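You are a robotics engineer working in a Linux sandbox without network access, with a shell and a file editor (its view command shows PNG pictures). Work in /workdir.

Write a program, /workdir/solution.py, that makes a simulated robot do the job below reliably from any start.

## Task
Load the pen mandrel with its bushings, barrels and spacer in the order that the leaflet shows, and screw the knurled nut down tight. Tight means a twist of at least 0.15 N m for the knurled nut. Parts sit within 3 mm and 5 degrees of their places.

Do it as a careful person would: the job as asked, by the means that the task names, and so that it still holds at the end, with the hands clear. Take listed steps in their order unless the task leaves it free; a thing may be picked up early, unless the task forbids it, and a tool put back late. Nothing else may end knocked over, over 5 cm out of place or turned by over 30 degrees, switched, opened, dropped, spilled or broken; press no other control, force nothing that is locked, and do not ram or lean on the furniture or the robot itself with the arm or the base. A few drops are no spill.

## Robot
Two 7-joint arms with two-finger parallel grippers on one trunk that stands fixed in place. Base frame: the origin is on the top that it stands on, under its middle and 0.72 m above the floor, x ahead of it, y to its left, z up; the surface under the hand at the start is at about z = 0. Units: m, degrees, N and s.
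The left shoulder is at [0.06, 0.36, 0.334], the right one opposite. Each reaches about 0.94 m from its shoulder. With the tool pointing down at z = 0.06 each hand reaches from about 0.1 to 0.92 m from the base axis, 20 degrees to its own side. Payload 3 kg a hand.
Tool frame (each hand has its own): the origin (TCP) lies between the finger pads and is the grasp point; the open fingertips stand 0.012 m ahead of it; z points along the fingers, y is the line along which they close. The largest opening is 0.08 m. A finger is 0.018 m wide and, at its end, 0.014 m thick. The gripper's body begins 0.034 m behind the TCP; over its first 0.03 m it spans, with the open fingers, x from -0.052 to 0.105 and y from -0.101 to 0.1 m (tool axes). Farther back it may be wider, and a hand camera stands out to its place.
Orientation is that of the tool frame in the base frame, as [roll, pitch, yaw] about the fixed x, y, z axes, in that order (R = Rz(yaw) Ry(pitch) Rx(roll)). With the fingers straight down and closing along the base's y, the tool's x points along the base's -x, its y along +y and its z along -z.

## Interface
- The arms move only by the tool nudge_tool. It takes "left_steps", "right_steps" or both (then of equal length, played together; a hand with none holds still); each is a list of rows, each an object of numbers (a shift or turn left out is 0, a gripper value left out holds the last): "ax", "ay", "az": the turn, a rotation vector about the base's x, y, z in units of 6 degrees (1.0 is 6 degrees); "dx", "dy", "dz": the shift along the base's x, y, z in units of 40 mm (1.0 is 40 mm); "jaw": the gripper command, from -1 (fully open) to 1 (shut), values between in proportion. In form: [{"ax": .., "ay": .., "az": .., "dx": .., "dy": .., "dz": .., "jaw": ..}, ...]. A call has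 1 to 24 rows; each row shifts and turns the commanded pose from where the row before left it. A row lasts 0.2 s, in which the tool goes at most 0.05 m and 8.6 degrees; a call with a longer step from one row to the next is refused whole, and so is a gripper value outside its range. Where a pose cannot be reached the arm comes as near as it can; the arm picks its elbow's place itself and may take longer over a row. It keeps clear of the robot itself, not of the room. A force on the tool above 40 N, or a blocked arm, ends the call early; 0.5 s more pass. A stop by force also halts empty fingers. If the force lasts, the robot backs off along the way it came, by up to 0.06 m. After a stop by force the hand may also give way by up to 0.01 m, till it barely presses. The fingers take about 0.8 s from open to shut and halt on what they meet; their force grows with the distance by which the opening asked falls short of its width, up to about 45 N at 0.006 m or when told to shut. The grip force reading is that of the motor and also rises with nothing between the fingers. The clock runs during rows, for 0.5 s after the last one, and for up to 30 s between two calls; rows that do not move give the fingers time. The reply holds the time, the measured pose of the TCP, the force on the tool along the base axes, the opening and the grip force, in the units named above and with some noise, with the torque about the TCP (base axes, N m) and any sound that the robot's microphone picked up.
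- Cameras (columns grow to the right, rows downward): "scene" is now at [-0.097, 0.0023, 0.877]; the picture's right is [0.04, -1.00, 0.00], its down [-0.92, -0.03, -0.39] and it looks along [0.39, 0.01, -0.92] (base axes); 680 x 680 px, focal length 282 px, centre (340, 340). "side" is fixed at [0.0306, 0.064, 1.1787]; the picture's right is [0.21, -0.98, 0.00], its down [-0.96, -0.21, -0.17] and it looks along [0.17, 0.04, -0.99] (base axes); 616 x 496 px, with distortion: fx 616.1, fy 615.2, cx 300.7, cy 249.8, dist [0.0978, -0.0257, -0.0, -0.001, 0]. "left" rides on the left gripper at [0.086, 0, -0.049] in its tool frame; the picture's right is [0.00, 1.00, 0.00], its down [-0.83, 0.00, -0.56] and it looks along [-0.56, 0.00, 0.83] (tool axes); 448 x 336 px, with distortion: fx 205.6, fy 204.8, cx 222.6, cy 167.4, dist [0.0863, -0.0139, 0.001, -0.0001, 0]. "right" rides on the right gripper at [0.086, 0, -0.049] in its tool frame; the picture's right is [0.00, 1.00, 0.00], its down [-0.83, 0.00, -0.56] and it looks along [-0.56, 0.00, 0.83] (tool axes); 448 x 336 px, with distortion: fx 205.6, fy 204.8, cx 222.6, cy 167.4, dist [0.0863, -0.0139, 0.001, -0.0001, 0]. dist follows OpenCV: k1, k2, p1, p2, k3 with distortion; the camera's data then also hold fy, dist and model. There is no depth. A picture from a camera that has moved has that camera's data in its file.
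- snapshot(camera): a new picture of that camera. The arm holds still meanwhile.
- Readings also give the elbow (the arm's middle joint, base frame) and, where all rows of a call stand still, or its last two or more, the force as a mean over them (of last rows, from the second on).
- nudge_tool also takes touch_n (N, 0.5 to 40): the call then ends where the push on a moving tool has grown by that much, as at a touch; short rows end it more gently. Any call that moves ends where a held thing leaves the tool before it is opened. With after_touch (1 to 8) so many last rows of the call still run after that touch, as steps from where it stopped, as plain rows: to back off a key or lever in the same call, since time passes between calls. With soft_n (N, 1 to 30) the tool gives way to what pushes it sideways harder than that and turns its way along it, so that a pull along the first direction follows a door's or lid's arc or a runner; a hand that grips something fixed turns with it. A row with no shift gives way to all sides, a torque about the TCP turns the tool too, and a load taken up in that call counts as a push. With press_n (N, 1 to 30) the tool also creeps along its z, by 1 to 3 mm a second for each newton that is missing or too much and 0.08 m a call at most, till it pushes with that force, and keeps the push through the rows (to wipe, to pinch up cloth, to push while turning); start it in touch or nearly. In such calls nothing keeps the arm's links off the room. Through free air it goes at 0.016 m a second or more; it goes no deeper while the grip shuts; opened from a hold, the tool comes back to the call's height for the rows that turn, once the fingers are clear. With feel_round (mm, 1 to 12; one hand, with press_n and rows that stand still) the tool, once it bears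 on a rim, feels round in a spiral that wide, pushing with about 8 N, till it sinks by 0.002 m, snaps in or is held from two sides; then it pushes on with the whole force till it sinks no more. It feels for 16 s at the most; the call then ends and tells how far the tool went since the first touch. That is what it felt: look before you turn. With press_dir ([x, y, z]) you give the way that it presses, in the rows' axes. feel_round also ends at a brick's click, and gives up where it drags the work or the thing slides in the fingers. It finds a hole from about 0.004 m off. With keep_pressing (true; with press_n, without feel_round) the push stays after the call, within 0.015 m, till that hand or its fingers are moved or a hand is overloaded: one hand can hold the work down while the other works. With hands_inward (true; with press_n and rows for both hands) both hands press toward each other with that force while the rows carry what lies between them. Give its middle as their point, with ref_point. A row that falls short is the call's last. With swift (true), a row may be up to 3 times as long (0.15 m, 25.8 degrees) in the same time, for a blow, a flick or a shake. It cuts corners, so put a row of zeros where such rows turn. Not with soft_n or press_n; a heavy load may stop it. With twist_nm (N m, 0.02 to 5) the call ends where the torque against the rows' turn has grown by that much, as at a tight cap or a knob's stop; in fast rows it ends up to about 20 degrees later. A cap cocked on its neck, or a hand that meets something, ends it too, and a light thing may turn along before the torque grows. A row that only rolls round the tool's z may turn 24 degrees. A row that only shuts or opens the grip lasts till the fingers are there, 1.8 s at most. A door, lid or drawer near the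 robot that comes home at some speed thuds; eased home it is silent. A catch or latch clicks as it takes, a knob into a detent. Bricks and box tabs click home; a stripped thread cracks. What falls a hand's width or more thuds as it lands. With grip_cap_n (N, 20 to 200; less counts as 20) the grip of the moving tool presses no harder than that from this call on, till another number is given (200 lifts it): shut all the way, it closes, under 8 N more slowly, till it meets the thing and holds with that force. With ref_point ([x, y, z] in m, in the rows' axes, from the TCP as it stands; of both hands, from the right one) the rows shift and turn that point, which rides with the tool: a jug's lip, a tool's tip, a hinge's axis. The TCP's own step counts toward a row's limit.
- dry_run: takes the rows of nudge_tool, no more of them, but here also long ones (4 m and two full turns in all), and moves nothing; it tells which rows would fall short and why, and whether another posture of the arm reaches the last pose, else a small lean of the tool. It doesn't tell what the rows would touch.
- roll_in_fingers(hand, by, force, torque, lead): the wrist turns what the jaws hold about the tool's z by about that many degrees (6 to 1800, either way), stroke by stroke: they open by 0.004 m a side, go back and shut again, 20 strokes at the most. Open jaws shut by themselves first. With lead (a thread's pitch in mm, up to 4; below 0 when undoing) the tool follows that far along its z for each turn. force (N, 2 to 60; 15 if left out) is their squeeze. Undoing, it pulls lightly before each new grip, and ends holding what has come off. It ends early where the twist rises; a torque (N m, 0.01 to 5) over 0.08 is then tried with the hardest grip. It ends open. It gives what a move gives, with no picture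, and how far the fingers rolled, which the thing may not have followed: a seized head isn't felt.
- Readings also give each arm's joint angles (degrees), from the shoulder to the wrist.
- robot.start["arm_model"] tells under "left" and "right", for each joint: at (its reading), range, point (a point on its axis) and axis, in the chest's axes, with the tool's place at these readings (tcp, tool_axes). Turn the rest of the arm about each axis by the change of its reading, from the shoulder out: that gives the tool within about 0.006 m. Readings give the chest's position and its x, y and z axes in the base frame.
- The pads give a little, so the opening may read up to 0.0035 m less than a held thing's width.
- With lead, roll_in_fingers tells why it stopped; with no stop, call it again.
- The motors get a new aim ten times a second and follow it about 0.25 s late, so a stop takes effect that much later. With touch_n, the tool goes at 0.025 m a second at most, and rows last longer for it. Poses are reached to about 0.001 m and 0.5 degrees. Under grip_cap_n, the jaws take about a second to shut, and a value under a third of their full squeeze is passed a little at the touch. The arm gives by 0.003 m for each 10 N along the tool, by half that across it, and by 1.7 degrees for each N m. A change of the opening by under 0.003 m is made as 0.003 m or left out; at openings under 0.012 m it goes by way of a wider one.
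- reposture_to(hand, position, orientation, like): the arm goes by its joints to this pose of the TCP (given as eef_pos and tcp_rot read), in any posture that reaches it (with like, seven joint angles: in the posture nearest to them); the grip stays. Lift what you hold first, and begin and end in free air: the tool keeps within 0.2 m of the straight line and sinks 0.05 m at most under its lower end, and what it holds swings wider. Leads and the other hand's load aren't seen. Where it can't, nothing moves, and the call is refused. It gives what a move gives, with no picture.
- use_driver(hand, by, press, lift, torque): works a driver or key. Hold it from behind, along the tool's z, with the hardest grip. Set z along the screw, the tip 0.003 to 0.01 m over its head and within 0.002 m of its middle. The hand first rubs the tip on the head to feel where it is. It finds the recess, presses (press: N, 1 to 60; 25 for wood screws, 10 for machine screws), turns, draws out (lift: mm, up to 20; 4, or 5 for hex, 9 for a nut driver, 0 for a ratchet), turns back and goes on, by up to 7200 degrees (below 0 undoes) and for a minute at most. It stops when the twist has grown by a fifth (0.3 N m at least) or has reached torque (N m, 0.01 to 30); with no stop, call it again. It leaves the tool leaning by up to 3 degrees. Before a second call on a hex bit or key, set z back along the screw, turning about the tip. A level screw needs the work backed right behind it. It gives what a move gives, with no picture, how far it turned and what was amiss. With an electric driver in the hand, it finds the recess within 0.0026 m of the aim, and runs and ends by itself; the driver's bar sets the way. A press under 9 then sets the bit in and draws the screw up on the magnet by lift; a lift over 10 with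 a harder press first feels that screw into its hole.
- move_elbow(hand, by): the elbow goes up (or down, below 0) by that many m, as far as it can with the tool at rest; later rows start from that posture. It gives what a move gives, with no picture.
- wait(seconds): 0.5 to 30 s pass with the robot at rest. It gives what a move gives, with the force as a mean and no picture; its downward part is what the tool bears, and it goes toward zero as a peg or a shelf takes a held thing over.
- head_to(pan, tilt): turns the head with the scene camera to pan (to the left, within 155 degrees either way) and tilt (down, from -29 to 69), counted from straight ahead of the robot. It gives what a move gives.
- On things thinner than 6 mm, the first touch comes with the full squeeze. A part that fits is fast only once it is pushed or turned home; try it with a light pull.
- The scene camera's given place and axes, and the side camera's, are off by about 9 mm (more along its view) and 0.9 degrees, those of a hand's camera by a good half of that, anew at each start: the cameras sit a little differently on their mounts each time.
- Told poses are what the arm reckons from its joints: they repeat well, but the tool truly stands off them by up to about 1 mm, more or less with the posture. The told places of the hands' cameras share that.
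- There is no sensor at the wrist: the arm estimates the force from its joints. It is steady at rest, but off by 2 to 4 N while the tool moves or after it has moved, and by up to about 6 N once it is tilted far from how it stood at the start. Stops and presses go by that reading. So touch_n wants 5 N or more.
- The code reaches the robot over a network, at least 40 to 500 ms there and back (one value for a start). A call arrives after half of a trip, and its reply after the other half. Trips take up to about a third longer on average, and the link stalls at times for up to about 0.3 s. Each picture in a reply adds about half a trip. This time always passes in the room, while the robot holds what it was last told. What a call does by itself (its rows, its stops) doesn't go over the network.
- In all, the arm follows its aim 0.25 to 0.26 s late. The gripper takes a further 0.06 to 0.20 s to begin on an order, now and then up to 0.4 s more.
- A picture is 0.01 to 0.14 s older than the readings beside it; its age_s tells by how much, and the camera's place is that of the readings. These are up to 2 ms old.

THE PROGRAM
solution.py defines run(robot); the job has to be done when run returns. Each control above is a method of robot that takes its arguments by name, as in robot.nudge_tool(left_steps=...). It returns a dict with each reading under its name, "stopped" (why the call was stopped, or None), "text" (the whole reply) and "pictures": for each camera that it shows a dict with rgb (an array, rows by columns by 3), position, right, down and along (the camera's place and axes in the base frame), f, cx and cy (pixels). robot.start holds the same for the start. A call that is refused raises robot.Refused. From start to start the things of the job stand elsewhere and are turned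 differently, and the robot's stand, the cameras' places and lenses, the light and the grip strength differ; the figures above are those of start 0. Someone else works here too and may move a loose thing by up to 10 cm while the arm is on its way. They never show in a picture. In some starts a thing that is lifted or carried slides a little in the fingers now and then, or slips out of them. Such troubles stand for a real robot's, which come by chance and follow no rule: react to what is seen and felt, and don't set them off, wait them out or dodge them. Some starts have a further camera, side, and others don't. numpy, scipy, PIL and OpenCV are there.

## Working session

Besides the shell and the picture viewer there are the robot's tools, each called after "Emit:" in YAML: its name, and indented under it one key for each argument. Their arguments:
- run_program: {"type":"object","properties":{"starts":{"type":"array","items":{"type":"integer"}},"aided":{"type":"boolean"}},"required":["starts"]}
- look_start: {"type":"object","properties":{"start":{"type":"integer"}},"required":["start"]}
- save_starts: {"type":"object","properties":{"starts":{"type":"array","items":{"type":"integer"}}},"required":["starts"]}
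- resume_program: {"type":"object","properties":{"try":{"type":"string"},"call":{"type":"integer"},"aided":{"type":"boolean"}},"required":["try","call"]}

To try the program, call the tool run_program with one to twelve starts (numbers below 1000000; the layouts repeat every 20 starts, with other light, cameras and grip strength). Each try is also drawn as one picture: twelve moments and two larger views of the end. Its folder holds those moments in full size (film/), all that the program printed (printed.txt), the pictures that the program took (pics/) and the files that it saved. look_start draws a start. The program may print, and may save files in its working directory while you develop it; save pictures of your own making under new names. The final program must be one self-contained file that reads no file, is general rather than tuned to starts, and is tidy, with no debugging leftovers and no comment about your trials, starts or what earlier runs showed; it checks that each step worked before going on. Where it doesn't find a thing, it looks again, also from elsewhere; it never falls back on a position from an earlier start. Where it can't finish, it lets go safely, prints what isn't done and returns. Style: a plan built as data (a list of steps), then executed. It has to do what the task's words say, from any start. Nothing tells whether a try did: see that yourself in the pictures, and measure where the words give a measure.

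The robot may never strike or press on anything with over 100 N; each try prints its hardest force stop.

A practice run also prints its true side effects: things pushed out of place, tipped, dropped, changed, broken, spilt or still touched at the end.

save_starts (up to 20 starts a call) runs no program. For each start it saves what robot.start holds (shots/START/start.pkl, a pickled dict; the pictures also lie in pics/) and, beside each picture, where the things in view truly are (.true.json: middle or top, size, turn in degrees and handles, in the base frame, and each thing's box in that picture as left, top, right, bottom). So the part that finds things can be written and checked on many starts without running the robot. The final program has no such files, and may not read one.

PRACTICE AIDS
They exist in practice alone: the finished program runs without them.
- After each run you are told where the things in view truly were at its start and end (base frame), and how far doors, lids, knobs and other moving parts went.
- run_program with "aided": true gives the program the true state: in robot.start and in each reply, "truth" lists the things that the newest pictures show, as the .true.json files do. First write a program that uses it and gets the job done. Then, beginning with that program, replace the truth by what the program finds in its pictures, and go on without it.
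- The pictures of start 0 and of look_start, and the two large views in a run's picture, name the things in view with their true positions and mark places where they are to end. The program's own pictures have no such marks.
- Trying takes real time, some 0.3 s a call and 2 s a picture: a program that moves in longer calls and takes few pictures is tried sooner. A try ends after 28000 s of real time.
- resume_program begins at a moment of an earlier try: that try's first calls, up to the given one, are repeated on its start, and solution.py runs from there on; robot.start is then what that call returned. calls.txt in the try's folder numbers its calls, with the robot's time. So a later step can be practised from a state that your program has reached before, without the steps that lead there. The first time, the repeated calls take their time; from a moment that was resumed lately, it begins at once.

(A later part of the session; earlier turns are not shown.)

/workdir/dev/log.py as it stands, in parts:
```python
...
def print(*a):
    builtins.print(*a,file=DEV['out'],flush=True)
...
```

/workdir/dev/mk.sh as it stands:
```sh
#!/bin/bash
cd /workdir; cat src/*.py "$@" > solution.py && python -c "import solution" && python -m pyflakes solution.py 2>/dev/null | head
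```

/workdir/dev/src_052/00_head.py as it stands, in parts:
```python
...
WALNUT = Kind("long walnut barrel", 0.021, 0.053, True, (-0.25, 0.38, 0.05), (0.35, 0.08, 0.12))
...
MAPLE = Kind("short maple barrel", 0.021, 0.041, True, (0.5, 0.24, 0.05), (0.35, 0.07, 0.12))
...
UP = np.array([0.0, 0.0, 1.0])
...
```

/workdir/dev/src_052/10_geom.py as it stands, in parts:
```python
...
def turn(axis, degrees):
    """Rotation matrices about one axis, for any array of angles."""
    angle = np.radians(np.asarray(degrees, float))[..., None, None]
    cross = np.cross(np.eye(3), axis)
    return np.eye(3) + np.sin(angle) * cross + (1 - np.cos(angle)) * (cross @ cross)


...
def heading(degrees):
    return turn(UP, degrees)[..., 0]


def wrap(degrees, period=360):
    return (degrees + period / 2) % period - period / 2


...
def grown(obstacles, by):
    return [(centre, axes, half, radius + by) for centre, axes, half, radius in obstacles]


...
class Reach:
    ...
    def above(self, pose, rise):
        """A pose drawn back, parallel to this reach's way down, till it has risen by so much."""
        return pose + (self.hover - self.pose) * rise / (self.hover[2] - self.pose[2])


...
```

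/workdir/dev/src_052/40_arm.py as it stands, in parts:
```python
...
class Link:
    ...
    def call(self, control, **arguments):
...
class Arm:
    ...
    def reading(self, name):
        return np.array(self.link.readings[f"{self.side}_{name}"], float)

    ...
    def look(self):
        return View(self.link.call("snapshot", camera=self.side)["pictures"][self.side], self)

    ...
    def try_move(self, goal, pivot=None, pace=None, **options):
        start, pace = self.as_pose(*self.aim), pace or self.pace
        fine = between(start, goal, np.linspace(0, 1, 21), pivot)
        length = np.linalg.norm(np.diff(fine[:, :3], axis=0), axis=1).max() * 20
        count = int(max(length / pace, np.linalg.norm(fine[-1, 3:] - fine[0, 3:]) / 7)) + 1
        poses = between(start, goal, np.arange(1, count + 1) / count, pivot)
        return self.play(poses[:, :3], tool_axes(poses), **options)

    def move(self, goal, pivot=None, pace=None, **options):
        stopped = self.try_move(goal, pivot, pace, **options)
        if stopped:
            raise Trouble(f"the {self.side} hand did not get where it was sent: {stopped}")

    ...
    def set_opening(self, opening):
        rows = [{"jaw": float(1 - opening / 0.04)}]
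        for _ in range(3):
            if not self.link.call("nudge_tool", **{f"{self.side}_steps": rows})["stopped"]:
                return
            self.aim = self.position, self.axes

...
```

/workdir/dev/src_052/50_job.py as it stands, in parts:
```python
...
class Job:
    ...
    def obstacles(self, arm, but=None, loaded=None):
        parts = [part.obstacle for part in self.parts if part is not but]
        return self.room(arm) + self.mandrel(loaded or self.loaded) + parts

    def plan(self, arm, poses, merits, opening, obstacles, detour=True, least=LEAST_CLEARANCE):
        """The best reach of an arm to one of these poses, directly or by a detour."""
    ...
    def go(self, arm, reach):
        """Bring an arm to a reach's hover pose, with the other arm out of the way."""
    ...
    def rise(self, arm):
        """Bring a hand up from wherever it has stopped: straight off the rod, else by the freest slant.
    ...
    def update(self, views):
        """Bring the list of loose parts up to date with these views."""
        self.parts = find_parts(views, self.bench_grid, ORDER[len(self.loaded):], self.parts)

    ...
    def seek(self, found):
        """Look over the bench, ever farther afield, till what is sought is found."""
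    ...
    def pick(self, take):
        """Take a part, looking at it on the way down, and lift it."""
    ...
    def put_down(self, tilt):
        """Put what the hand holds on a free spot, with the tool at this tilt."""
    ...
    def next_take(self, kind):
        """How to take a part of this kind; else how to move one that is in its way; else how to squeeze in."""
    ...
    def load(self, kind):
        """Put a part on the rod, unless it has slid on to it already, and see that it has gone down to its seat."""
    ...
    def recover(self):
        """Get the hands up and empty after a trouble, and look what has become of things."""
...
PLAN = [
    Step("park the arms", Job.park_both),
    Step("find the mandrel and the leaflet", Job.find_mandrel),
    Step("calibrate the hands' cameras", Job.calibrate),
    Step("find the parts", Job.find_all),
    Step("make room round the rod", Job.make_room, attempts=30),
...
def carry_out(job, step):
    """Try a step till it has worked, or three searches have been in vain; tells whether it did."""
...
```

View /workdir/dev/m0.png

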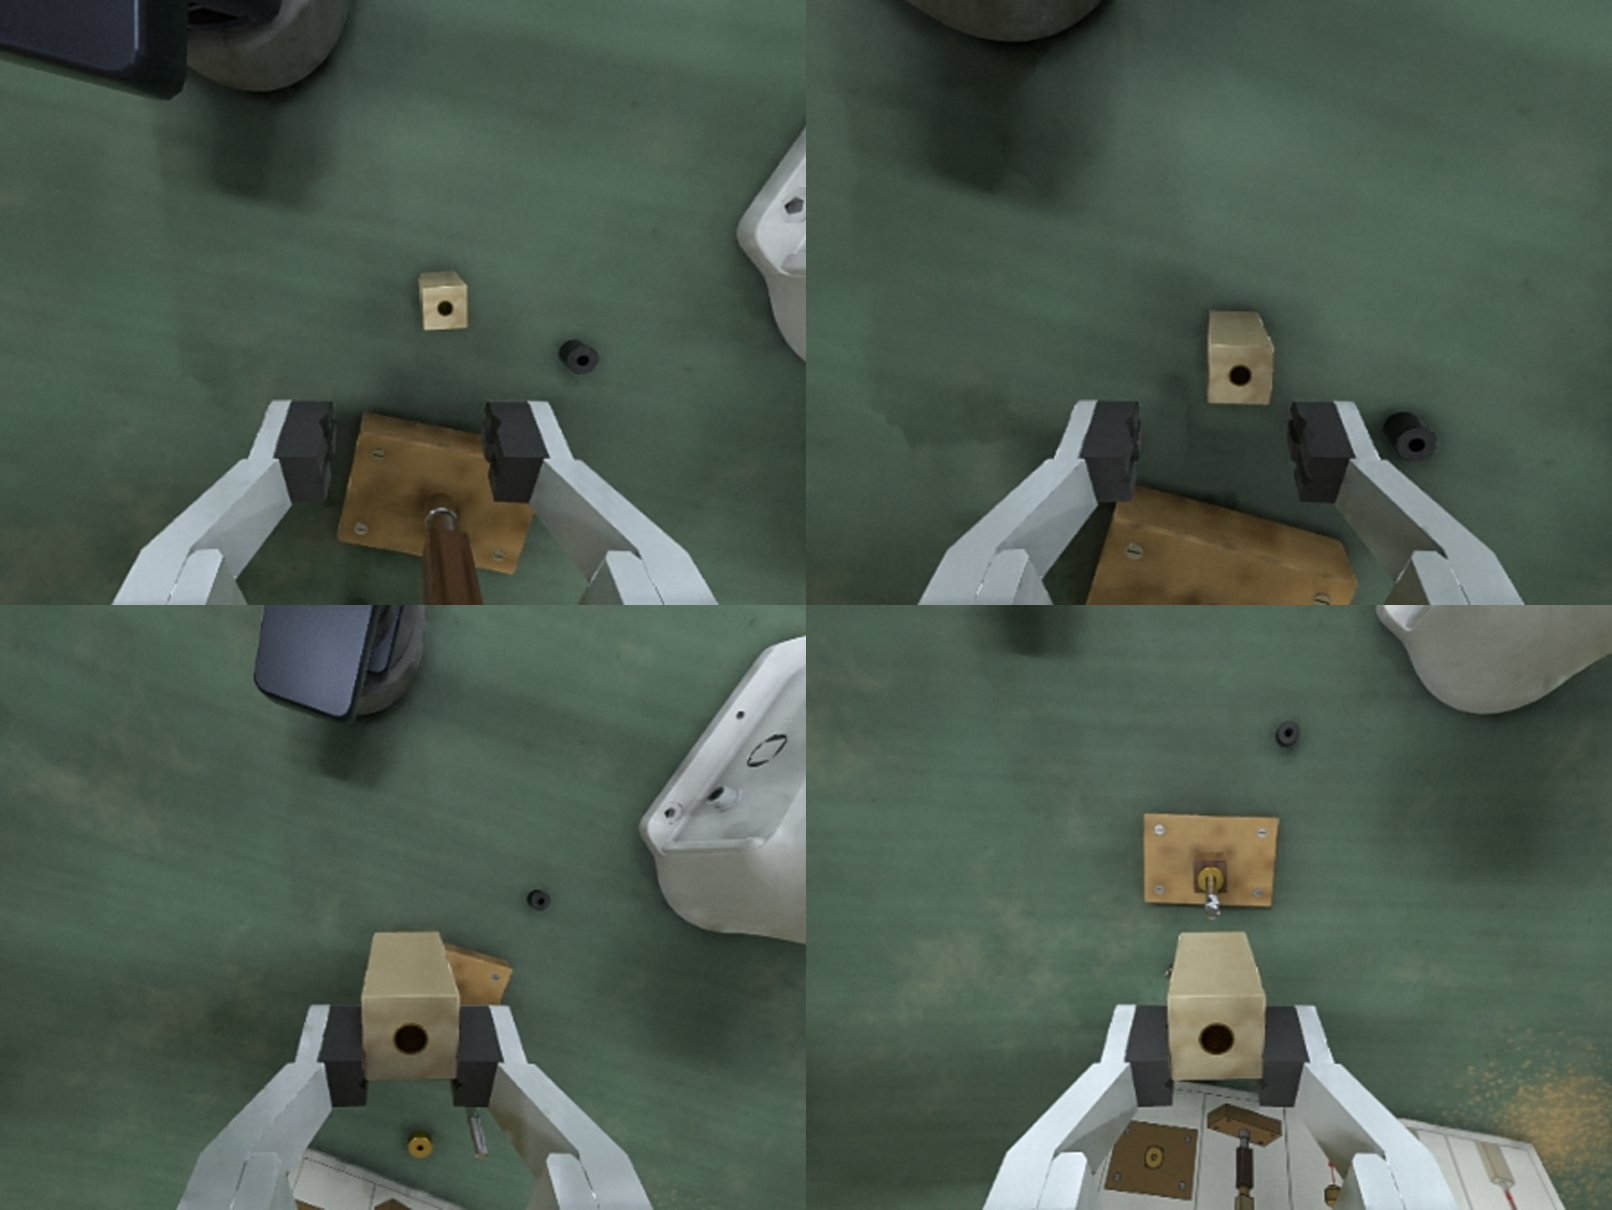

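```bash
cd /workdir; cat > dev/probe6.py <<'E'


# ---- grip experiment
import pickle, re, time
def _things(r):
    t=r.get('truth') or []
    return t['things'] if isinstance(t,dict) else t
def styles(arm,style,width):
    def jaw(o,**k): return arm.link.call('nudge_tool',**{arm.side+'_steps':[{'jaw':float(1-o/0.04)}]},**k)
    if style=='shut': return [jaw(0)]
    if style=='staged': return [jaw(width+0.002),jaw(width-0.002),jaw(0)]
    if style=='ramp':
        rows=[{'jaw':float(1-o/0.04),'dz':0.0} for o in np.arange(width+0.008,width-0.0075,-0.003)]
        return [arm.link.call('nudge_tool',**{arm.side+'_steps':rows}),jaw(0)]
CONFIG=dict(styles=('shut','staged'),depths=(0.008,0.015),tilts=(0,20,50,-30),n=40)
def run(robot):
    job=Job(robot); out=open('log.txt','w'); R=[]
    rng=np.random.default_rng(int(abs(robot.start['left_eef_pos'][0])*1e6+abs(robot.start['pictures']['scene']['position'][0])*1e6))
    for step in PLAN[:4]: carry_out(job,step)
    try:
        for tilt in rng.permutation(CONFIG['tilts']):
            kind=(WALNUT,MAPLE)[rng.integers(2)]
            for attempt in range(6):
                try:
                    if job.troubled: job.recover()
                    job.troubled=False
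                    job.seek(lambda: any(p.kind is kind for p in job.parts))
                    part=[p for p in job.parts if p.kind is kind][0]
                    reach=None
                    if part.lean==0:
                        poses=np.array([[*part.centre[:2],kind.height-0.016,part.yaw+y,tilt] for y in range(-360,361,90)])
                        rs=[(job.plan(a,poses,0,0.045,grown(job.obstacles(a,part),0.006)),a) for a in job.arms]
                        rs=[r for r in rs if r[0]]
                        if rs: reach,arm=max(rs,key=lambda r:r[0].merit)
                    if reach and reach.merit>-22: break
                    reach=None
                    t=job.next_take(kind); job.pick(t); job.put_down(t.tilt)
                except Trouble as e: print('trouble',e,file=out); job.troubled=True
            if not reach: continue
            job.go(arm,reach); arm.set_opening(0.04); arm.move(reach.above(reach.pose,0.06))
            def truth():
                r=job.link.call('snapshot',camera=arm.side)
                t=[x for x in _things(r) if kind.name in x['name']]
                return t[0] if t else None
            t=truth(); yaw=reach.pose[3]
            for i in range(CONFIG['n']):
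                if t is None or t['tilt']>5 or np.linalg.norm(np.array(t['centre'][:2])-reach.pose[:2])>0.025: break
                style=rng.choice(CONFIG['styles']); depth=rng.choice(CONFIG['depths'])
                yaw=reach.pose[3]+wrap(t['yaw']-reach.pose[3],90)
                skew=np.clip(reach.pose[3]-yaw,-2,2)*0.5+rng.normal()*1.5
                back=np.clip((reach.pose[:2]-t['centre'][:2])@heading(yaw+90)[:2],-.0005,.0005)
                off=rng.normal(size=3)*[.0007,.0007,.0005]+[0,back,0]
                pose=np.r_[np.r_[t['centre'][:2],kind.height-depth]+turn(UP,yaw)@off,yaw+skew,tilt]
                if arm.try_move(pose,pace=0.01,touch_n=12): print('stopped',file=out); break
                p0=arm.position; rs=styles(arm,style,kind.width); p1=arm.position
                stop=[r['stopped'] for r in rs if r['stopped']]
                force=max([float(x) for s in stop for x in re.findall(r'limit at (\d+)',s)]+[0])
                t2=truth(); w=arm.opening; F=arm.reading('contact_force')
                arm.aim=(arm.position,arm.axes) if stop else arm.aim
                arm.set_opening(0.04)
                if t2 is None: break
                sh=(np.array(t2['centre'])-t['centre'])@turn(UP,yaw)*1e3
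                rec=dict(kind=kind.name,tilt=int(tilt),style=str(style),depth=float(depth),skew=skew,off=off,force=force,shift=sh,lean=t2['tilt'],rise=(p1-p0)*1e3,w=w,F=F,ff=[r[arm.side+'_finger_force'] for r in rs],ws=[r[arm.side+'_gripper_width'] for r in rs])
                R.append(rec); print(rec,file=out,flush=True)
                t=t2 if np.abs(sh).max()<2.5 and t2['tilt']<2 else truth()
            arm.aim=arm.position,arm.axes
            arm.move(reach.above(arm.pose,0.08)); v=[job.look(arm)]; job.rise(arm); job.update(v+[job.look(arm)])
    finally:
        pickle.dump(R,open('grips.pkl','wb')); print(len(R),'grips; stops',[r['force'] for r in R if r['force']])
E
dev/mk.sh dev/probe6.py
```

```text
(no output)
```

Emit:
run_program:
  starts: [212,213,219,217]
  aided: true

```text
start 212: the program ran to its end; ended at 1065 s after 953 calls; force stops 2, the hardest at 40 N; side effects: none; picture: runs/054_start212/film.png
truly, at the start (base frame, m): steel bushing middle [0.358, 0.12, 0.007], turned 126.0 degrees; long walnut barrel middle [0.202, 0.05, 0.027], turned 44.0 degrees; brass bushing middle [0.341, 0.176, 0.006], turned 178.0 degrees; short maple barrel middle [0.128, 0.122, 0.021], turned 106.0 degrees; steel bushing middle [0.347, 0.089, 0.007], turned 178.0 degrees; mandrel spacer middle [0.148, 0.209, 0.006], turned -29.0 degrees; knurled nut middle [0.427, 0.185, 0.007], turned 142.0 degrees; cedar turning square middle [0.655, 0.01, 0.62], turned -88.0 degrees; ash turning square middle [0.655, -0.07, 0.62], turned -85.0 degrees; oak turning square middle [0.655, 0.1, 0.62], turned -91.0 degrees; cherry turning square middle [0.655, 0.18, 0.62], turned -94.0 degrees; pen mandrel leaflet middle [0.593, 0.26, 0.133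], turned -98.0 degrees
truly, at the end (base frame, m): steel bushing middle [0.358, 0.12, 0.007], turned 126.0 degrees; long walnut barrel middle [0.198, 0.047, 0.027], turned 43.0 degrees; brass bushing middle [0.341, 0.176, 0.006], turned 178.0 degrees; short maple barrel middle [0.322, -0.025, 0.021], turned 132.0 degrees; steel bushing middle [0.347, 0.089, 0.007], turned 178.0 degrees; mandrel spacer middle [0.148, 0.209, 0.006], turned -29.0 degrees; knurled nut middle [0.427, 0.185, 0.007], turned 142.0 degrees; pen mandrel leaflet middle [0.593, 0.26, 0.133], turned -98.0 degrees
160 grips; stops [40.0, 40.0]

start 213: the program ran to its end; ended at 990 s after 892 calls; force stops 2, the hardest at 40 N; side effects: none; picture: runs/054_start213/film.png
truly, at the start (base frame, m): steel bushing middle [0.262, 0.457, 0.007], turned 135.0 degrees; long walnut barrel middle [0.423, 0.139, 0.027], turned 69.0 degrees; brass bushing middle [0.298, 0.234, 0.006], turned 34.0 degrees; short maple barrel middle [0.336, 0.155, 0.021], turned -145.0 degrees; steel bushing middle [0.253, 0.029, 0.007], turned 59.0 degrees; mandrel spacer middle [0.158, 0.008, 0.006], turned -165.0 degrees; knurled nut middle [0.157, 0.119, 0.007], turned 16.0 degrees; oak turning square middle [0.655, 0.1, 0.62], turned -91.0 degrees; ash turning square middle [0.655, -0.07, 0.62], turned -85.0 degrees; pen mandrel leaflet middle [0.611, 0.08, 0.133], turned -93.0 degrees
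truly, at the end (base frame, m): steel bushing middle [0.262, 0.457, 0.007], turned 135.0 degrees; long walnut barrel middle [0.339, -0.04, 0.027], turned 48.0 degrees; brass bushing middle [0.298, 0.234, 0.006], turned 34.0 degrees; short maple barrel middle [0.355, -0.147, 0.021], turned 153.0 degrees; steel bushing middle [0.253, 0.029, 0.007], turned 59.0 degrees; mandrel spacer middle [0.158, 0.008, 0.006], turned -165.0 degrees; knurled nut middle [0.157, 0.119, 0.007], turned 16.0 degrees; pen mandrel leaflet middle [0.611, 0.08, 0.133], turned -93.0 degrees
148 grips; stops [40.0, 40.0]

start 219: the program ran to its end; ended at 1057 s after 896 calls; force stops 1, the hardest at 40 N; side effects: none; picture: runs/054_start219/film.png
truly, at the start (base frame, m): steel bushing middle [0.233, 0.046, 0.007], turned -92.0 degrees; long walnut barrel middle [0.21, -0.152, 0.027], turned -97.0 degrees; brass bushing middle [0.347, 0.062, 0.006], turned -143.0 degrees; short maple barrel middle [0.148, 0.065, 0.021], turned 5.0 degrees; steel bushing middle [0.18, 0.228, 0.007], turned -47.0 degrees; mandrel spacer middle [0.251, -0.116, 0.006], turned 19.0 degrees; knurled nut middle [0.209, -0.068, 0.007], turned 48.0 degrees; ash turning square middle [0.655, -0.07, 0.62], turned -85.0 degrees; cedar turning square middle [0.655, 0.01, 0.62], turned -88.0 degrees; oak turning square middle [0.655, 0.1, 0.62], turned -91.0 degrees; cherry turning square middle [0.655, 0.18, 0.62], turned -94.0 degrees; pen mandrel leaflet middle [0.584, 0.141, 0.133], turned -92.0 degrees
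truly, at the end (base frame, m): steel bushing middle [0.233, 0.046, 0.007], turned -92.0 degrees; long walnut barrel middle [0.174, -0.149, 0.027], turned -100.0 degrees; brass bushing middle [0.347, 0.062, 0.006], turned -143.0 degrees; short maple barrel middle [0.338, -0.003, 0.021], turned -44.0 degrees; steel bushing middle [0.18, 0.228, 0.007], turned -47.0 degrees; mandrel spacer middle [0.251, -0.116, 0.006], turned 19.0 degrees; knurled nut middle [0.209, -0.068, 0.007], turned 48.0 degrees
155 grips; stops [40.0]

start 217: the program ran to its end; ended at 1010 s after 956 calls; force stops 0; side effects: none; picture: runs/054_start217/film.png
truly, at the start (base frame, m): steel bushing middle [0.181, 0.18, 0.007], turned 63.0 degrees; long walnut barrel middle [0.329, 0.189, 0.027], turned 33.0 degrees; brass bushing middle [0.359, 0.32, 0.006], turned 59.0 degrees; short maple barrel middle [0.275, 0.293, 0.021], turned 31.0 degrees; steel bushing middle [0.152, 0.014, 0.007], turned -136.0 degrees; mandrel spacer middle [0.303, -0.036, 0.006], turned -17.0 degrees; knurled nut middle [0.192, -0.098, 0.007], turned 90.0 degrees; pen mandrel leaflet middle [0.6, 0.035, 0.133], turned -96.0 degrees
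truly, at the end (base frame, m): steel bushing middle [0.181, 0.18, 0.007], turned 63.0 degrees; long walnut barrel middle [0.328, -0.125, 0.027], turned -140.0 degrees; brass bushing middle [0.359, 0.32, 0.006], turned 59.0 degrees; short maple barrel middle [0.37, 0.013, 0.021], turned 58.0 degrees; steel bushing middle [0.152, 0.014, 0.007], turned -136.0 degrees; mandrel spacer middle [0.303, -0.036, 0.006], turned -17.0 degrees; knurled nut middle [0.192, -0.098, 0.007], turned 90.0 degrees; pen mandrel leaflet middle [0.6, 0.035, 0.133], turned -96.0 degrees
160 grips; stops []
```

```bash
cd /workdir/dev; cat > t68.py <<'E'
import pickle,glob,sys,numpy as np,collections
np.set_printoptions(precision=1,suppress=True,linewidth=190)
R=[dict(r,run=f.split('/')[-2]) for p in sys.argv[1].split(',') for f in sorted(glob.glob(f'/workdir/runs/{p}_*/grips.pkl')) for r in pickle.load(open(f,'rb'))]
keys=sys.argv[2].split(',')
G=collections.defaultdict(list)
for r in R: G[tuple(r[k] for k in keys)].append(r)
for k in sorted(G):
    g=G[k]; s=np.array([r['shift'][0] for r in g]); up=np.array([r['rise'][2] for r in g])
    print(k,len(g),'shift mean %.1f  >1.9: %d  >3: %d max %.0f'%(s.mean(),(np.abs(s)>1.9).sum(),(np.abs(s)>3).sum(),np.abs(s).max()),'rise>0.6: %d'%(up>.6).sum(),'stops',[int(r['force']) for r in g if r['force']])
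if len(sys.argv)>3:
  for r in R:
    if r['force'] or abs(r['shift'][0])>2.5 or r['rise'][2]>.8: print(r['run'],r['kind'][:6],r['tilt'],r['style'],r['depth'],'skew %.1f'%r['skew'],r['off']*1e3,'F',r['force'],'shift',r['shift'],'lean',r['lean'],'rise',r['rise'],r['ws'],r['ff'])
E
python t68.py 054 tilt,depth,style x
```

```text
(-30, 0.008, 'shut') 33 shift mean 1.2  >1.9: 6  >3: 4 max 11 rise>0.6: 4 stops []
(-30, 0.008, 'staged') 52 shift mean 0.4  >1.9: 2  >3: 1 max 4 rise>0.6: 2 stops [40]
(-30, 0.015, 'shut') 34 shift mean 0.2  >1.9: 2  >3: 0 max 2 rise>0.6: 0 stops []
(-30, 0.015, 'staged') 36 shift mean 0.3  >1.9: 1  >3: 0 max 2 rise>0.6: 1 stops []
(0, 0.008, 'shut') 35 shift mean -0.0  >1.9: 0  >3: 0 max 1 rise>0.6: 2 stops [40]
(0, 0.008, 'staged') 38 shift mean 0.1  >1.9: 0  >3: 0 max 1 rise>0.6: 2 stops [40]
(0, 0.015, 'shut') 39 shift mean -0.1  >1.9: 1  >3: 0 max 3 rise>0.6: 2 stops []
(0, 0.015, 'staged') 36 shift mean -0.1  >1.9: 0  >3: 0 max 1 rise>0.6: 1 stops []
(20, 0.008, 'shut') 48 shift mean -0.2  >1.9: 1  >3: 1 max 4 rise>0.6: 1 stops []
(20, 0.008, 'staged') 36 shift mean -0.1  >1.9: 1  >3: 0 max 2 rise>0.6: 1 stops []
(20, 0.015, 'shut') 35 shift mean -0.8  >1.9: 2  >3: 2 max 13 rise>0.6: 2 stops [40]
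(20, 0.015, 'staged') 41 shift mean 0.1  >1.9: 0  >3: 0 max 1 rise>0.6: 1 stops []
(50, 0.008, 'shut') 46 shift mean -0.6  >1.9: 5  >3: 3 max 9 rise>0.6: 1 stops []
(50, 0.008, 'staged') 33 shift mean -0.6  >1.9: 4  >3: 2 max 8 rise>0.6: 1 stops []
(50, 0.015, 'shut') 45 shift mean -0.2  >1.9: 0  >3: 0 max 1 rise>0.6: 0 stops []
(50, 0.015, 'staged') 36 shift mean -0.2  >1.9: 1  >3: 0 max 2 rise>0.6: 0 stops [40]
054_start212 long w 0 shut 0.015 skew -2.1 [-2.1  0.3 -0. ] F 0 shift [-2.8 -0.1  0. ] lean 0 rise [ 0.  -0.1  0. ] [0.021] [41.1]
054_start212 long w 0 staged 0.008 skew 0.5 [-1.2  0.8 -0.2] F 40.0 shift [-0.7  0.7  0. ] lean 0 rise [ 0.  -0.1  0.3] [0.023, 0.021, 0.021] [0.0, 8.0, 40.5]
054_start212 long w 0 staged 0.015 skew 2.6 [ 1.2 -0.6  0.5] F 0 shift [-1.4 -0.1  0. ] lean 0 rise [0.5 0.4 1.1] [0.023, 0.021, 0.021] [0.0, 19.7, 41.1]
054_start212 long w 0 shut 0.008 skew 2.9 [-0.2  1.2 -0.8] F 0 shift [0.6 0.8 0. ] lean 1 rise [ 0.2 -0.1  0.9] [0.021] [41.5]
054_start212 short  -30 staged 0.008 skew -0.1 [-0.4  0.5 -0.8] F 40.0 shift [0.7 0.7 0. ] lean 0 rise [ 0.   0.  -0.3] [0.023, 0.021, 0.021] [0.0, 8.4, 41.2]
054_start212 short  -30 shut 0.008 skew 1.0 [-0.7 -0.5  0.9] F 0 shift [9.9 0.2 0. ] lean 0 rise [ 0.1 -0.3  0.4] [0.0205] [41.1]
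054_start212 short  -30 shut 0.008 skew -2.8 [-0.4 -0.9 -0.5] F 0 shift [2.8 0.  0. ] lean 1 rise [ 0.  -0.1 -0.1] [0.021] [40.8]
054_start212 short  50 staged 0.008 skew -2.2 [-0.1  0.4 -0.3] F 0 shift [-5.6 -0.3  0. ] lean 0 rise [0.  0.2 0. ] [0.023, 0.021, 0.021] [0.0, 20.3, 41.0]
054_start212 short  50 staged 0.008 skew -0.2 [-0.6  0.4  0.2] F 0 shift [-2.8 -0.1  0. ] lean 1 rise [ 0.   0.  -0.2] [0.023, 0.021, 0.021] [0.0, 20.3, 41.2]
054_start213 short  20 staged 0.015 skew 1.0 [ 1.  -0.9 -0.3] F 0 shift [-0.6 -0.8  0. ] lean 0 rise [ 0.  -0.1  0.9] [0.023, 0.0211, 0.0211] [0.1, 19.1, 38.6]
054_start213 short  20 shut 0.015 skew -2.8 [-0.7 -0.6 -0.1] F 40.0 shift [-12.8  -0.6   0. ] lean 0 rise [ 0.4 -0.4  1.5] [0.0208] [38.2]
054_start213 long w -30 shut 0.008 skew -0.5 [-0.3 -0.7 -0.4] F 0 shift [0. 0. 0.] lean 0 rise [0.1 0.1 1.1] [0.0211] [37.7]
054_start213 long w -30 shut 0.008 skew -3.5 [-0.9 -1.3  0.6] F 0 shift [ 0.3 -0.9  0. ] lean 0 rise [0.1 0.1 1.3] [0.0211] [38.4]
054_start213 long w 50 shut 0.008 skew -3.3 [ 0.9 -0.9  0.6] F 0 shift [-8.5 -1.   0. ] lean 1 rise [ 0.  -0.1 -0.2] [0.0207] [38.1]
054_start213 long w 50 staged 0.015 skew -0.3 [ 0.4  2.2 -0.5] F 40.0 shift [ 0.7  2.1 -1. ] lean 0 rise [0.  0.4 0.4] [0.023, 0.0211, 0.0211] [0.1, 18.7, 38.1]
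054_start213 short  0 staged 0.008 skew -2.0 [-1.1  1.3  0.5] F 0 shift [ 0.5 -0.9  0. ] lean 1 rise [ 0.2 -0.2  0.9] [0.0231, 0.0211, 0.0211] [0.0, 18.9, 38.4]
054_start217 long w 20 shut 0.008 skew -1.6 [ 0.9 -0.2  0.4] F 0 shift [-4.2 -0.   0. ] lean 0 rise [0.4 0.7 1.7] [0.0209] [38.3]
054_start217 long w 20 shut 0.015 skew -0.7 [ 0.5 -0.2  0.1] F 0 shift [-6.4 -0.8  0. ] lean 0 rise [0.2 0.  1. ] [0.0209] [38.9]
054_start217 short  -30 shut 0.008 skew -0.1 [-0.6 -1.2  0. ] F 0 shift [ 3. -1.  0.] lean 1 rise [0.1 0.1 0.2] [0.0209] [39.1]
054_start217 short  -30 shut 0.008 skew 1.6 [-0.3  0.4  0.2] F 0 shift [9.7 1.9 0. ] lean 1 rise [ 0.5 -0.1  0.9] [0.0205] [39.0]
054_start217 short  0 shut 0.008 skew 1.6 [ 1.  -0.9  0.1] F 0 shift [ 0.5 -0.9  0. ] lean 1 rise [0.  0.5 1.1] [0.0213] [38.4]
054_start217 short  0 shut 0.015 skew 2.4 [ 0.4 -0.9  0.3] F 0 shift [ 0.5 -0.9  0. ] lean 0 rise [0.  0.  1.4] [0.0209] [39.0]
054_start217 long w 50 shut 0.008 skew -2.3 [ 0.8  0.1 -0.2] F 0 shift [-4.9  0.9  0. ] lean 0 rise [-0.2  0.1  0.3] [0.0213] [38.8]
054_start217 long w 50 staged 0.008 skew 1.3 [ 0.3  0.5 -0.6] F 0 shift [-0.8  0.6  0. ] lean 0 rise [0.1 0.1 1.1] [0.0232, 0.0209, 0.0209] [0.1, 19.6, 39.0]
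054_start219 short  20 staged 0.008 skew -0.9 [ 1.  -0.3  0.9] F 0 shift [0. 0. 0.] lean 0 rise [ 0.  -0.2  0.8] [0.0231, 0.0211, 0.0211] [0.0, 18.2, 45.3]
054_start219 short  -30 staged 0.008 skew -3.4 [0.1 0.7 0.7] F 0 shift [ 2.8 -0.1  0. ] lean 0 rise [0.2 0.2 0.1] [0.0231, 0.0211, 0.0211] [0.0, 17.9, 45.1]
054_start219 short  -30 shut 0.008 skew -2.4 [-0.5  0.7  0.4] F 0 shift [11.3 -0.4  0. ] lean 0 rise [0.5 0.8 1.1] [0.0204] [45.1]
054_start219 short  -30 staged 0.008 skew 2.6 [ 0.3  0.3 -0.2] F 0 shift [3.5 0.8 0. ] lean 0 rise [ 0.   0.  -0.1] [0.0231, 0.0211, 0.0211] [0.0, 17.7, 44.7]
054_start219 long w 0 shut 0.008 skew 0.2 [0.7 0.  0.2] F 40.0 shift [-0.8 -2.1  0. ] lean 0 rise [-1.6  0.1  0.5] [0.0211] [45.1]
054_start219 long w 0 shut 0.015 skew -2.0 [-0.   0.1  0.3] F 0 shift [ 0.1 -1.   0. ] lean 0 rise [-0.1  0.1  1. ] [0.0211] [44.5]
054_start219 long w 50 shut 0.008 skew 1.2 [0.1 0.2 0.4] F 0 shift [-4.1  0.5  0. ] lean 1 rise [ 0.6 -0.5  1.2] [0.0211] [44.8]
054_start219 long w 50 staged 0.008 skew 1.1 [ 0.7 -1.9 -0.2] F 0 shift [-7.7 -2.2  0. ] lean 1 rise [-0.1  0.  -0.2] [0.0231, 0.0211, 0.0211] [0.1, 17.4, 45.2]
```

```bash
cd /workdir; python - <<'E'
s=open('dev/probe6.py').read()
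s=s.replace("    if style=='ramp':","""    if style=='fine': return [jaw(width+0.0036),jaw(width+0.0004),jaw(width-0.0028),jaw(0)]
    if style=='near': return [jaw(width+0.0004),jaw(0)]
    if style=='cap': return [jaw(0,grip_cap_n=20),jaw(0,grip_cap_n=200)]
    if style=='ramp':""")
s=s.replace("CONFIG=dict(styles=('shut','staged'),depths=(0.008,0.015),tilts=(0,20,50,-30),n=40)","CONFIG=dict(styles=('staged','fine','near','cap'),depths=(0.008,0.014,0.020),tilts=(0,20,40,-30),n=50)")
s=s.replace("kind.height-0.016","kind.height-0.021").replace("rec=dict(","rec=dict(zs=[round((r[arm.side+'_eef_pos'][2]-p0[2])*1e3,1) for r in rs],stage=[i for i,r in enumerate(rs) if r['stopped']],")
open('dev/probe6.py','w').write(s)
E
sed -i "s/r\['ws'\],r\['ff'\])/r.get('zs'),r.get('stage'),r['ws'][-1])/" dev/t68.py; dev/mk.sh dev/probe6.py
```

```text
(no output)
```

Emit:
run_program:
  starts: [212,213,219,217,201,218,215,220]
  aided: true

```text
start 212: the program ran to its end; ended at 1479 s after 1279 calls; force stops 1, the hardest at 40 N; side effects: none; picture: runs/055_start212/film.png
truly, at the start (base frame, m): steel bushing middle [0.358, 0.12, 0.007], turned 126.0 degrees; long walnut barrel middle [0.202, 0.05, 0.027], turned 44.0 degrees; brass bushing middle [0.341, 0.176, 0.006], turned 178.0 degrees; short maple barrel middle [0.128, 0.122, 0.021], turned 106.0 degrees; steel bushing middle [0.347, 0.089, 0.007], turned 178.0 degrees; mandrel spacer middle [0.148, 0.209, 0.006], turned -29.0 degrees; knurled nut middle [0.427, 0.185, 0.007], turned 142.0 degrees; cedar turning square middle [0.655, 0.01, 0.62], turned -88.0 degrees; ash turning square middle [0.655, -0.07, 0.62], turned -85.0 degrees; oak turning square middle [0.655, 0.1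, 0.62], turned -91.0 degrees; cherry turning square middle [0.655, 0.18, 0.62], turned -94.0 degrees; pen mandrel leaflet middle [0.593, 0.26, 0.133], turned -98.0 degrees
truly, at the end (base frame, m): steel bushing middle [0.358, 0.12, 0.007], turned 126.0 degrees; long walnut barrel middle [0.2, 0.05, 0.027], turned 47.0 degrees; brass bushing middle [0.341, 0.176, 0.006], turned 178.0 degrees; short maple barrel middle [0.35, -0.039, 0.021], turned 91.0 degrees; steel bushing middle [0.347, 0.089, 0.007], turned 178.0 degrees; mandrel spacer middle [0.148, 0.209, 0.006], turned -29.0 degrees; knurled nut middle [0.427, 0.185, 0.007], turned 142.0 degrees; pen mandrel leaflet middle [0.593, 0.26, 0.133], turned -98.0 degrees
200 grips; stops [40.0]

start 213: the program ran to its end; ended at 1120 s after 999 calls; force stops 0; side effects: none; picture: runs/055_start213/film.png
truly, at the start (base frame, m): steel bushing middle [0.262, 0.457, 0.007], turned 135.0 degrees; long walnut barrel middle [0.423, 0.139, 0.027], turned 69.0 degrees; brass bushing middle [0.298, 0.234, 0.006], turned 34.0 degrees; short maple barrel middle [0.336, 0.155, 0.021], turned -145.0 degrees; steel bushing middle [0.253, 0.029, 0.007], turned 59.0 degrees; mandrel spacer middle [0.158, 0.008, 0.006], turned -165.0 degrees; knurled nut middle [0.157, 0.119, 0.007], turned 16.0 degrees; oak turning square middle [0.655, 0.1, 0.62], turned -91.0 degrees; ash turning square middle [0.655, -0.07, 0.62], turned -85.0 degrees; pen mandrel leaflet middle [0.611, 0.08, 0.133], turned -93.0 degrees
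truly, at the end (base frame, m): steel bushing middle [0.262, 0.457, 0.007], turned 135.0 degrees; long walnut barrel middle [0.35, -0.031, 0.027], turned 44.0 degrees; brass bushing middle [0.298, 0.234, 0.006], turned 34.0 degrees; short maple barrel middle [0.317, 0.103, 0.021], turned -152.0 degrees; steel bushing middle [0.253, 0.029, 0.007], turned 59.0 degrees; mandrel spacer middle [0.158, 0.008, 0.006], turned -165.0 degrees; knurled nut middle [0.157, 0.119, 0.007], turned 16.0 degrees; pen mandrel leaflet middle [0.611, 0.08, 0.133], turned -93.0 degrees
150 grips; stops []

start 219: the program ran to its end; ended at 1474 s after 1208 calls; force stops 0; side effects: none; picture: runs/055_start219/film.png
truly, at the start (base frame, m): steel bushing middle [0.233, 0.046, 0.007], turned -92.0 degrees; long walnut barrel middle [0.21, -0.152, 0.027], turned -97.0 degrees; brass bushing middle [0.347, 0.062, 0.006], turned -143.0 degrees; short maple barrel middle [0.148, 0.065, 0.021], turned 5.0 degrees; steel bushing middle [0.18, 0.228, 0.007], turned -47.0 degrees; mandrel spacer middle [0.251, -0.116, 0.006], turned 19.0 degrees; knurled nut middle [0.209, -0.068, 0.007], turned 48.0 degrees; ash turning square middle [0.655, -0.07, 0.62], turned -85.0 degrees; cedar turning square middle [0.655, 0.01, 0.62], turned -88.0 degrees; oak turning square middle [0.655, 0.1, 0.62], turned -91.0 degrees; cherry turning square middle [0.655, 0.18, 0.62], turned -94.0 degrees; pen mandrel leaflet middle [0.584, 0.141, 0.133], turned -92.0 degrees
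truly, at the end (base frame, m): steel bushing middle [0.233, 0.046, 0.007], turned -92.0 degrees; long walnut barrel middle [0.207, -0.154, 0.027], turned -95.0 degrees; brass bushing middle [0.347, 0.062, 0.006], turned -143.0 degrees; short maple barrel middle [0.333, -0.002, 0.021], turned -92.0 degrees; steel bushing middle [0.18, 0.228, 0.007], turned -47.0 degrees; mandrel spacer middle [0.251, -0.116, 0.006], turned 19.0 degrees; knurled nut middle [0.209, -0.068, 0.007], turned 48.0 degrees; pen mandrel leaflet middle [0.584, 0.141, 0.133], turned -92.0 degrees
184 grips; stops []

start 217: the program ran to its end; ended at 1106 s after 1012 calls; force stops 0; side effects: none; picture: runs/055_start217/film.png
truly, at the start (base frame, m): steel bushing middle [0.181, 0.18, 0.007], turned 63.0 degrees; long walnut barrel middle [0.329, 0.189, 0.027], turned 33.0 degrees; brass bushing middle [0.359, 0.32, 0.006], turned 59.0 degrees; short maple barrel middle [0.275, 0.293, 0.021], turned 31.0 degrees; steel bushing middle [0.152, 0.014, 0.007], turned -136.0 degrees; mandrel spacer middle [0.303, -0.036, 0.006], turned -17.0 degrees; knurled nut middle [0.192, -0.098, 0.007], turned 90.0 degrees; pen mandrel leaflet middle [0.6, 0.035, 0.133], turned -96.0 degrees
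truly, at the end (base frame, m): steel bushing middle [0.181, 0.18, 0.007], turned 63.0 degrees; long walnut barrel middle [0.362, -0.105, 0.027], turned -139.0 degrees; brass bushing middle [0.359, 0.32, 0.006], turned 59.0 degrees; short maple barrel middle [0.35, -0.054, 0.021], turned 33.0 degrees; steel bushing middle [0.152, 0.014, 0.007], turned -136.0 degrees; mandrel spacer middle [0.303, -0.036, 0.006], turned -17.0 degrees; knurled nut middle [0.192, -0.098, 0.007], turned 90.0 degrees; pen mandrel leaflet middle [0.6, 0.035, 0.133], turned -96.0 degrees
150 grips; stops []

start 201: the program ran to its end; ended at 1435 s after 1266 calls; force stops 1, the hardest at 40 N; side effects: none; picture: runs/055_start201/film.png
truly, at the start (base frame, m): steel bushing middle [0.221, 0.095, 0.007], turned 120.0 degrees; long walnut barrel middle [0.252, -0.184, 0.027], turned -16.0 degrees; brass bushing middle [0.207, -0.113, 0.006], turned -118.0 degrees; short maple barrel middle [0.149, 0.195, 0.021], turned 140.0 degrees; steel bushing middle [0.322, -0.18, 0.007], turned -118.0 degrees; mandrel spacer middle [0.144, -0.18, 0.006], turned 37.0 degrees; knurled nut middle [0.305, -0.219, 0.007], turned 180.0 degrees; cherry turning square middle [0.605, 0.03, 0.62], turned -94.0 degrees; oak turning square middle [0.605, -0.05, 0.62], turned -91.0 degrees; cedar turning square middle [0.605, -0.14, 0.62], turned -88.0 degrees; ash turning square middle [0.605, -0.22, 0.62], turned -85.0 degrees; pen mandrel leaflet middle [0.571, -0.113, 0.133], turned -91.0 degrees
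truly, at the end (base frame, m): steel bushing middle [0.221, 0.095, 0.007], turned 120.0 degrees; long walnut barrel middle [0.247, -0.182, 0.027], turned -13.0 degrees; brass bushing middle [0.207, -0.113, 0.006], turned -118.0 degrees; short maple barrel middle [0.153, 0.188, 0.021], turned 170.0 degrees; steel bushing middle [0.322, -0.18, 0.007], turned -118.0 degrees; mandrel spacer middle [0.144, -0.18, 0.006], turned 37.0 degrees; knurled nut middle [0.305, -0.219, 0.007], turned 180.0 degrees
200 grips; stops [40.0]

start 218: the program ran to its end; ended at 1318 s after 1011 calls; force stops 2, the hardest at 40 N; side effects: none; picture: runs/055_start218/film.png
truly, at the start (base frame, m): steel bushing middle [0.216, -0.073, 0.007], turned -168.0 degrees; long walnut barrel middle [0.198, 0.026, 0.027], turned 95.0 degrees; brass bushing middle [0.261, 0.236, 0.006], turned -3.0 degrees; short maple barrel middle [0.326, 0.358, 0.021], turned -63.0 degrees; steel bushing middle [0.305, -0.17, 0.007], turned 38.0 degrees; mandrel spacer middle [0.412, 0.157, 0.006], turned -28.0 degrees; knurled nut middle [0.274, -0.085, 0.007], turned 62.0 degrees; cherry turning square middle [0.655, 0.18, 0.62], turned -94.0 degrees; oak turning square middle [0.655, 0.1, 0.62], turned -91.0 degrees; cedar turning square middle [0.655, 0.01, 0.62], turned -88.0 degrees; ash turning square middle [0.655, -0.07, 0.62], turned -85.0 degrees; pen mandrel leaflet middle [0.584, 0.04, 0.133], turned -80.0 degrees
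truly, at the end (base frame, m): steel bushing middle [0.216, -0.073, 0.007], turned -168.0 degrees; long walnut barrel middle [0.198, 0.026, 0.027], turned 91.0 degrees; brass bushing middle [0.261, 0.236, 0.006], turned -3.0 degrees; short maple barrel middle [0.397, 0.344, 0.021], turned -57.0 degrees; steel bushing middle [0.305, -0.17, 0.007], turned 38.0 degrees; mandrel spacer middle [0.412, 0.157, 0.006], turned -28.0 degrees; knurled nut middle [0.274, -0.085, 0.007], turned 62.0 degrees; pen mandrel leaflet middle [0.584, 0.04, 0.133], turned -80.0 degrees
150 grips; stops [40.0, 40.0]

start 215: the program ran to its end; ended at 1636 s after 1274 calls; force stops 0; side effects: none; picture: runs/055_start215/film.png
truly, at the start (base frame, m): steel bushing middle [0.238, -0.156, 0.007], turned -74.0 degrees; long walnut barrel middle [0.232, -0.212, 0.027], turned 143.0 degrees; brass bushing middle [0.264, 0.018, 0.006], turned -20.0 degrees; short maple barrel middle [0.196, 0.113, 0.021], turned -102.0 degrees; steel bushing middle [0.17, 0.063, 0.007], turned -162.0 degrees; mandrel spacer middle [0.293, -0.167, 0.006], turned 166.0 degrees; knurled nut middle [0.325, -0.302, 0.007], turned -72.0 degrees; cherry turning square middle [0.605, -0.02, 0.62], turned -94.0 degrees; oak turning square middle [0.605, -0.1, 0.62], turned -91.0 degrees; ash turning square middle [0.605, -0.27, 0.62], turned -85.0 degrees; cedar turning square middle [0.605, -0.19, 0.62], turned -88.0 degrees; pen mandrel leaflet middle [0.548, -0.023, 0.133], turned -89.0 degrees
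truly, at the end (base frame, m): steel bushing middle [0.238, -0.156, 0.007], turned -74.0 degrees; long walnut barrel middle [0.226, -0.222, 0.027], turned 141.0 degrees; brass bushing middle [0.264, 0.018, 0.006], turned -20.0 degrees; short maple barrel middle [0.197, 0.113, 0.021], turned -103.0 degrees; steel bushing middle [0.106, 0.109, 0.007], turned -159.0 degrees; mandrel spacer middle [0.293, -0.167, 0.006], turned 166.0 degrees; knurled nut middle [0.325, -0.302, 0.007], turned -72.0 degrees; pen mandrel leaflet middle [0.548, -0.023, 0.133], turned -89.0 degrees
200 grips; stops []

start 220: the program ran to its end; ended at 971 s after 863 calls; force stops 3, the hardest at 40 N; side effects: none; picture: runs/055_start220/film.png
truly, at the start (base frame, m): steel bushing middle [0.161, 0.152, 0.007], turned -148.0 degrees; long walnut barrel middle [0.128, -0.167, 0.027], turned 45.0 degrees; brass bushing middle [0.317, 0.338, 0.006], turned -6.0 degrees; short maple barrel middle [0.124, 0.26, 0.021], turned -130.0 degrees; steel bushing middle [0.334, 0.101, 0.007], turned -31.0 degrees; mandrel spacer middle [0.325, -0.069, 0.006], turned 131.0 degrees; knurled nut middle [0.174, -0.065, 0.007], turned -161.0 degrees; ash turning square middle [0.655, -0.07, 0.62], turned -85.0 degrees; cherry turning square middle [0.655, 0.18, 0.62], turned -94.0 degrees
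truly, at the end (base frame, m): steel bushing middle [0.161, 0.152, 0.007], turned -148.0 degrees; long walnut barrel middle [0.124, -0.172, 0.027], turned 48.0 degrees; brass bushing middle [0.317, 0.338, 0.006], turned -6.0 degrees; short maple barrel middle [0.44, -0.065, 0.021], turned -150.0 degrees; steel bushing middle [0.334, 0.101, 0.007], turned -31.0 degrees; mandrel spacer middle [0.325, -0.069, 0.006], turned 131.0 degrees; knurled nut middle [0.174, -0.065, 0.007], turned -161.0 degrees
129 grips; stops [40.0, 40.0, 40.0]
```

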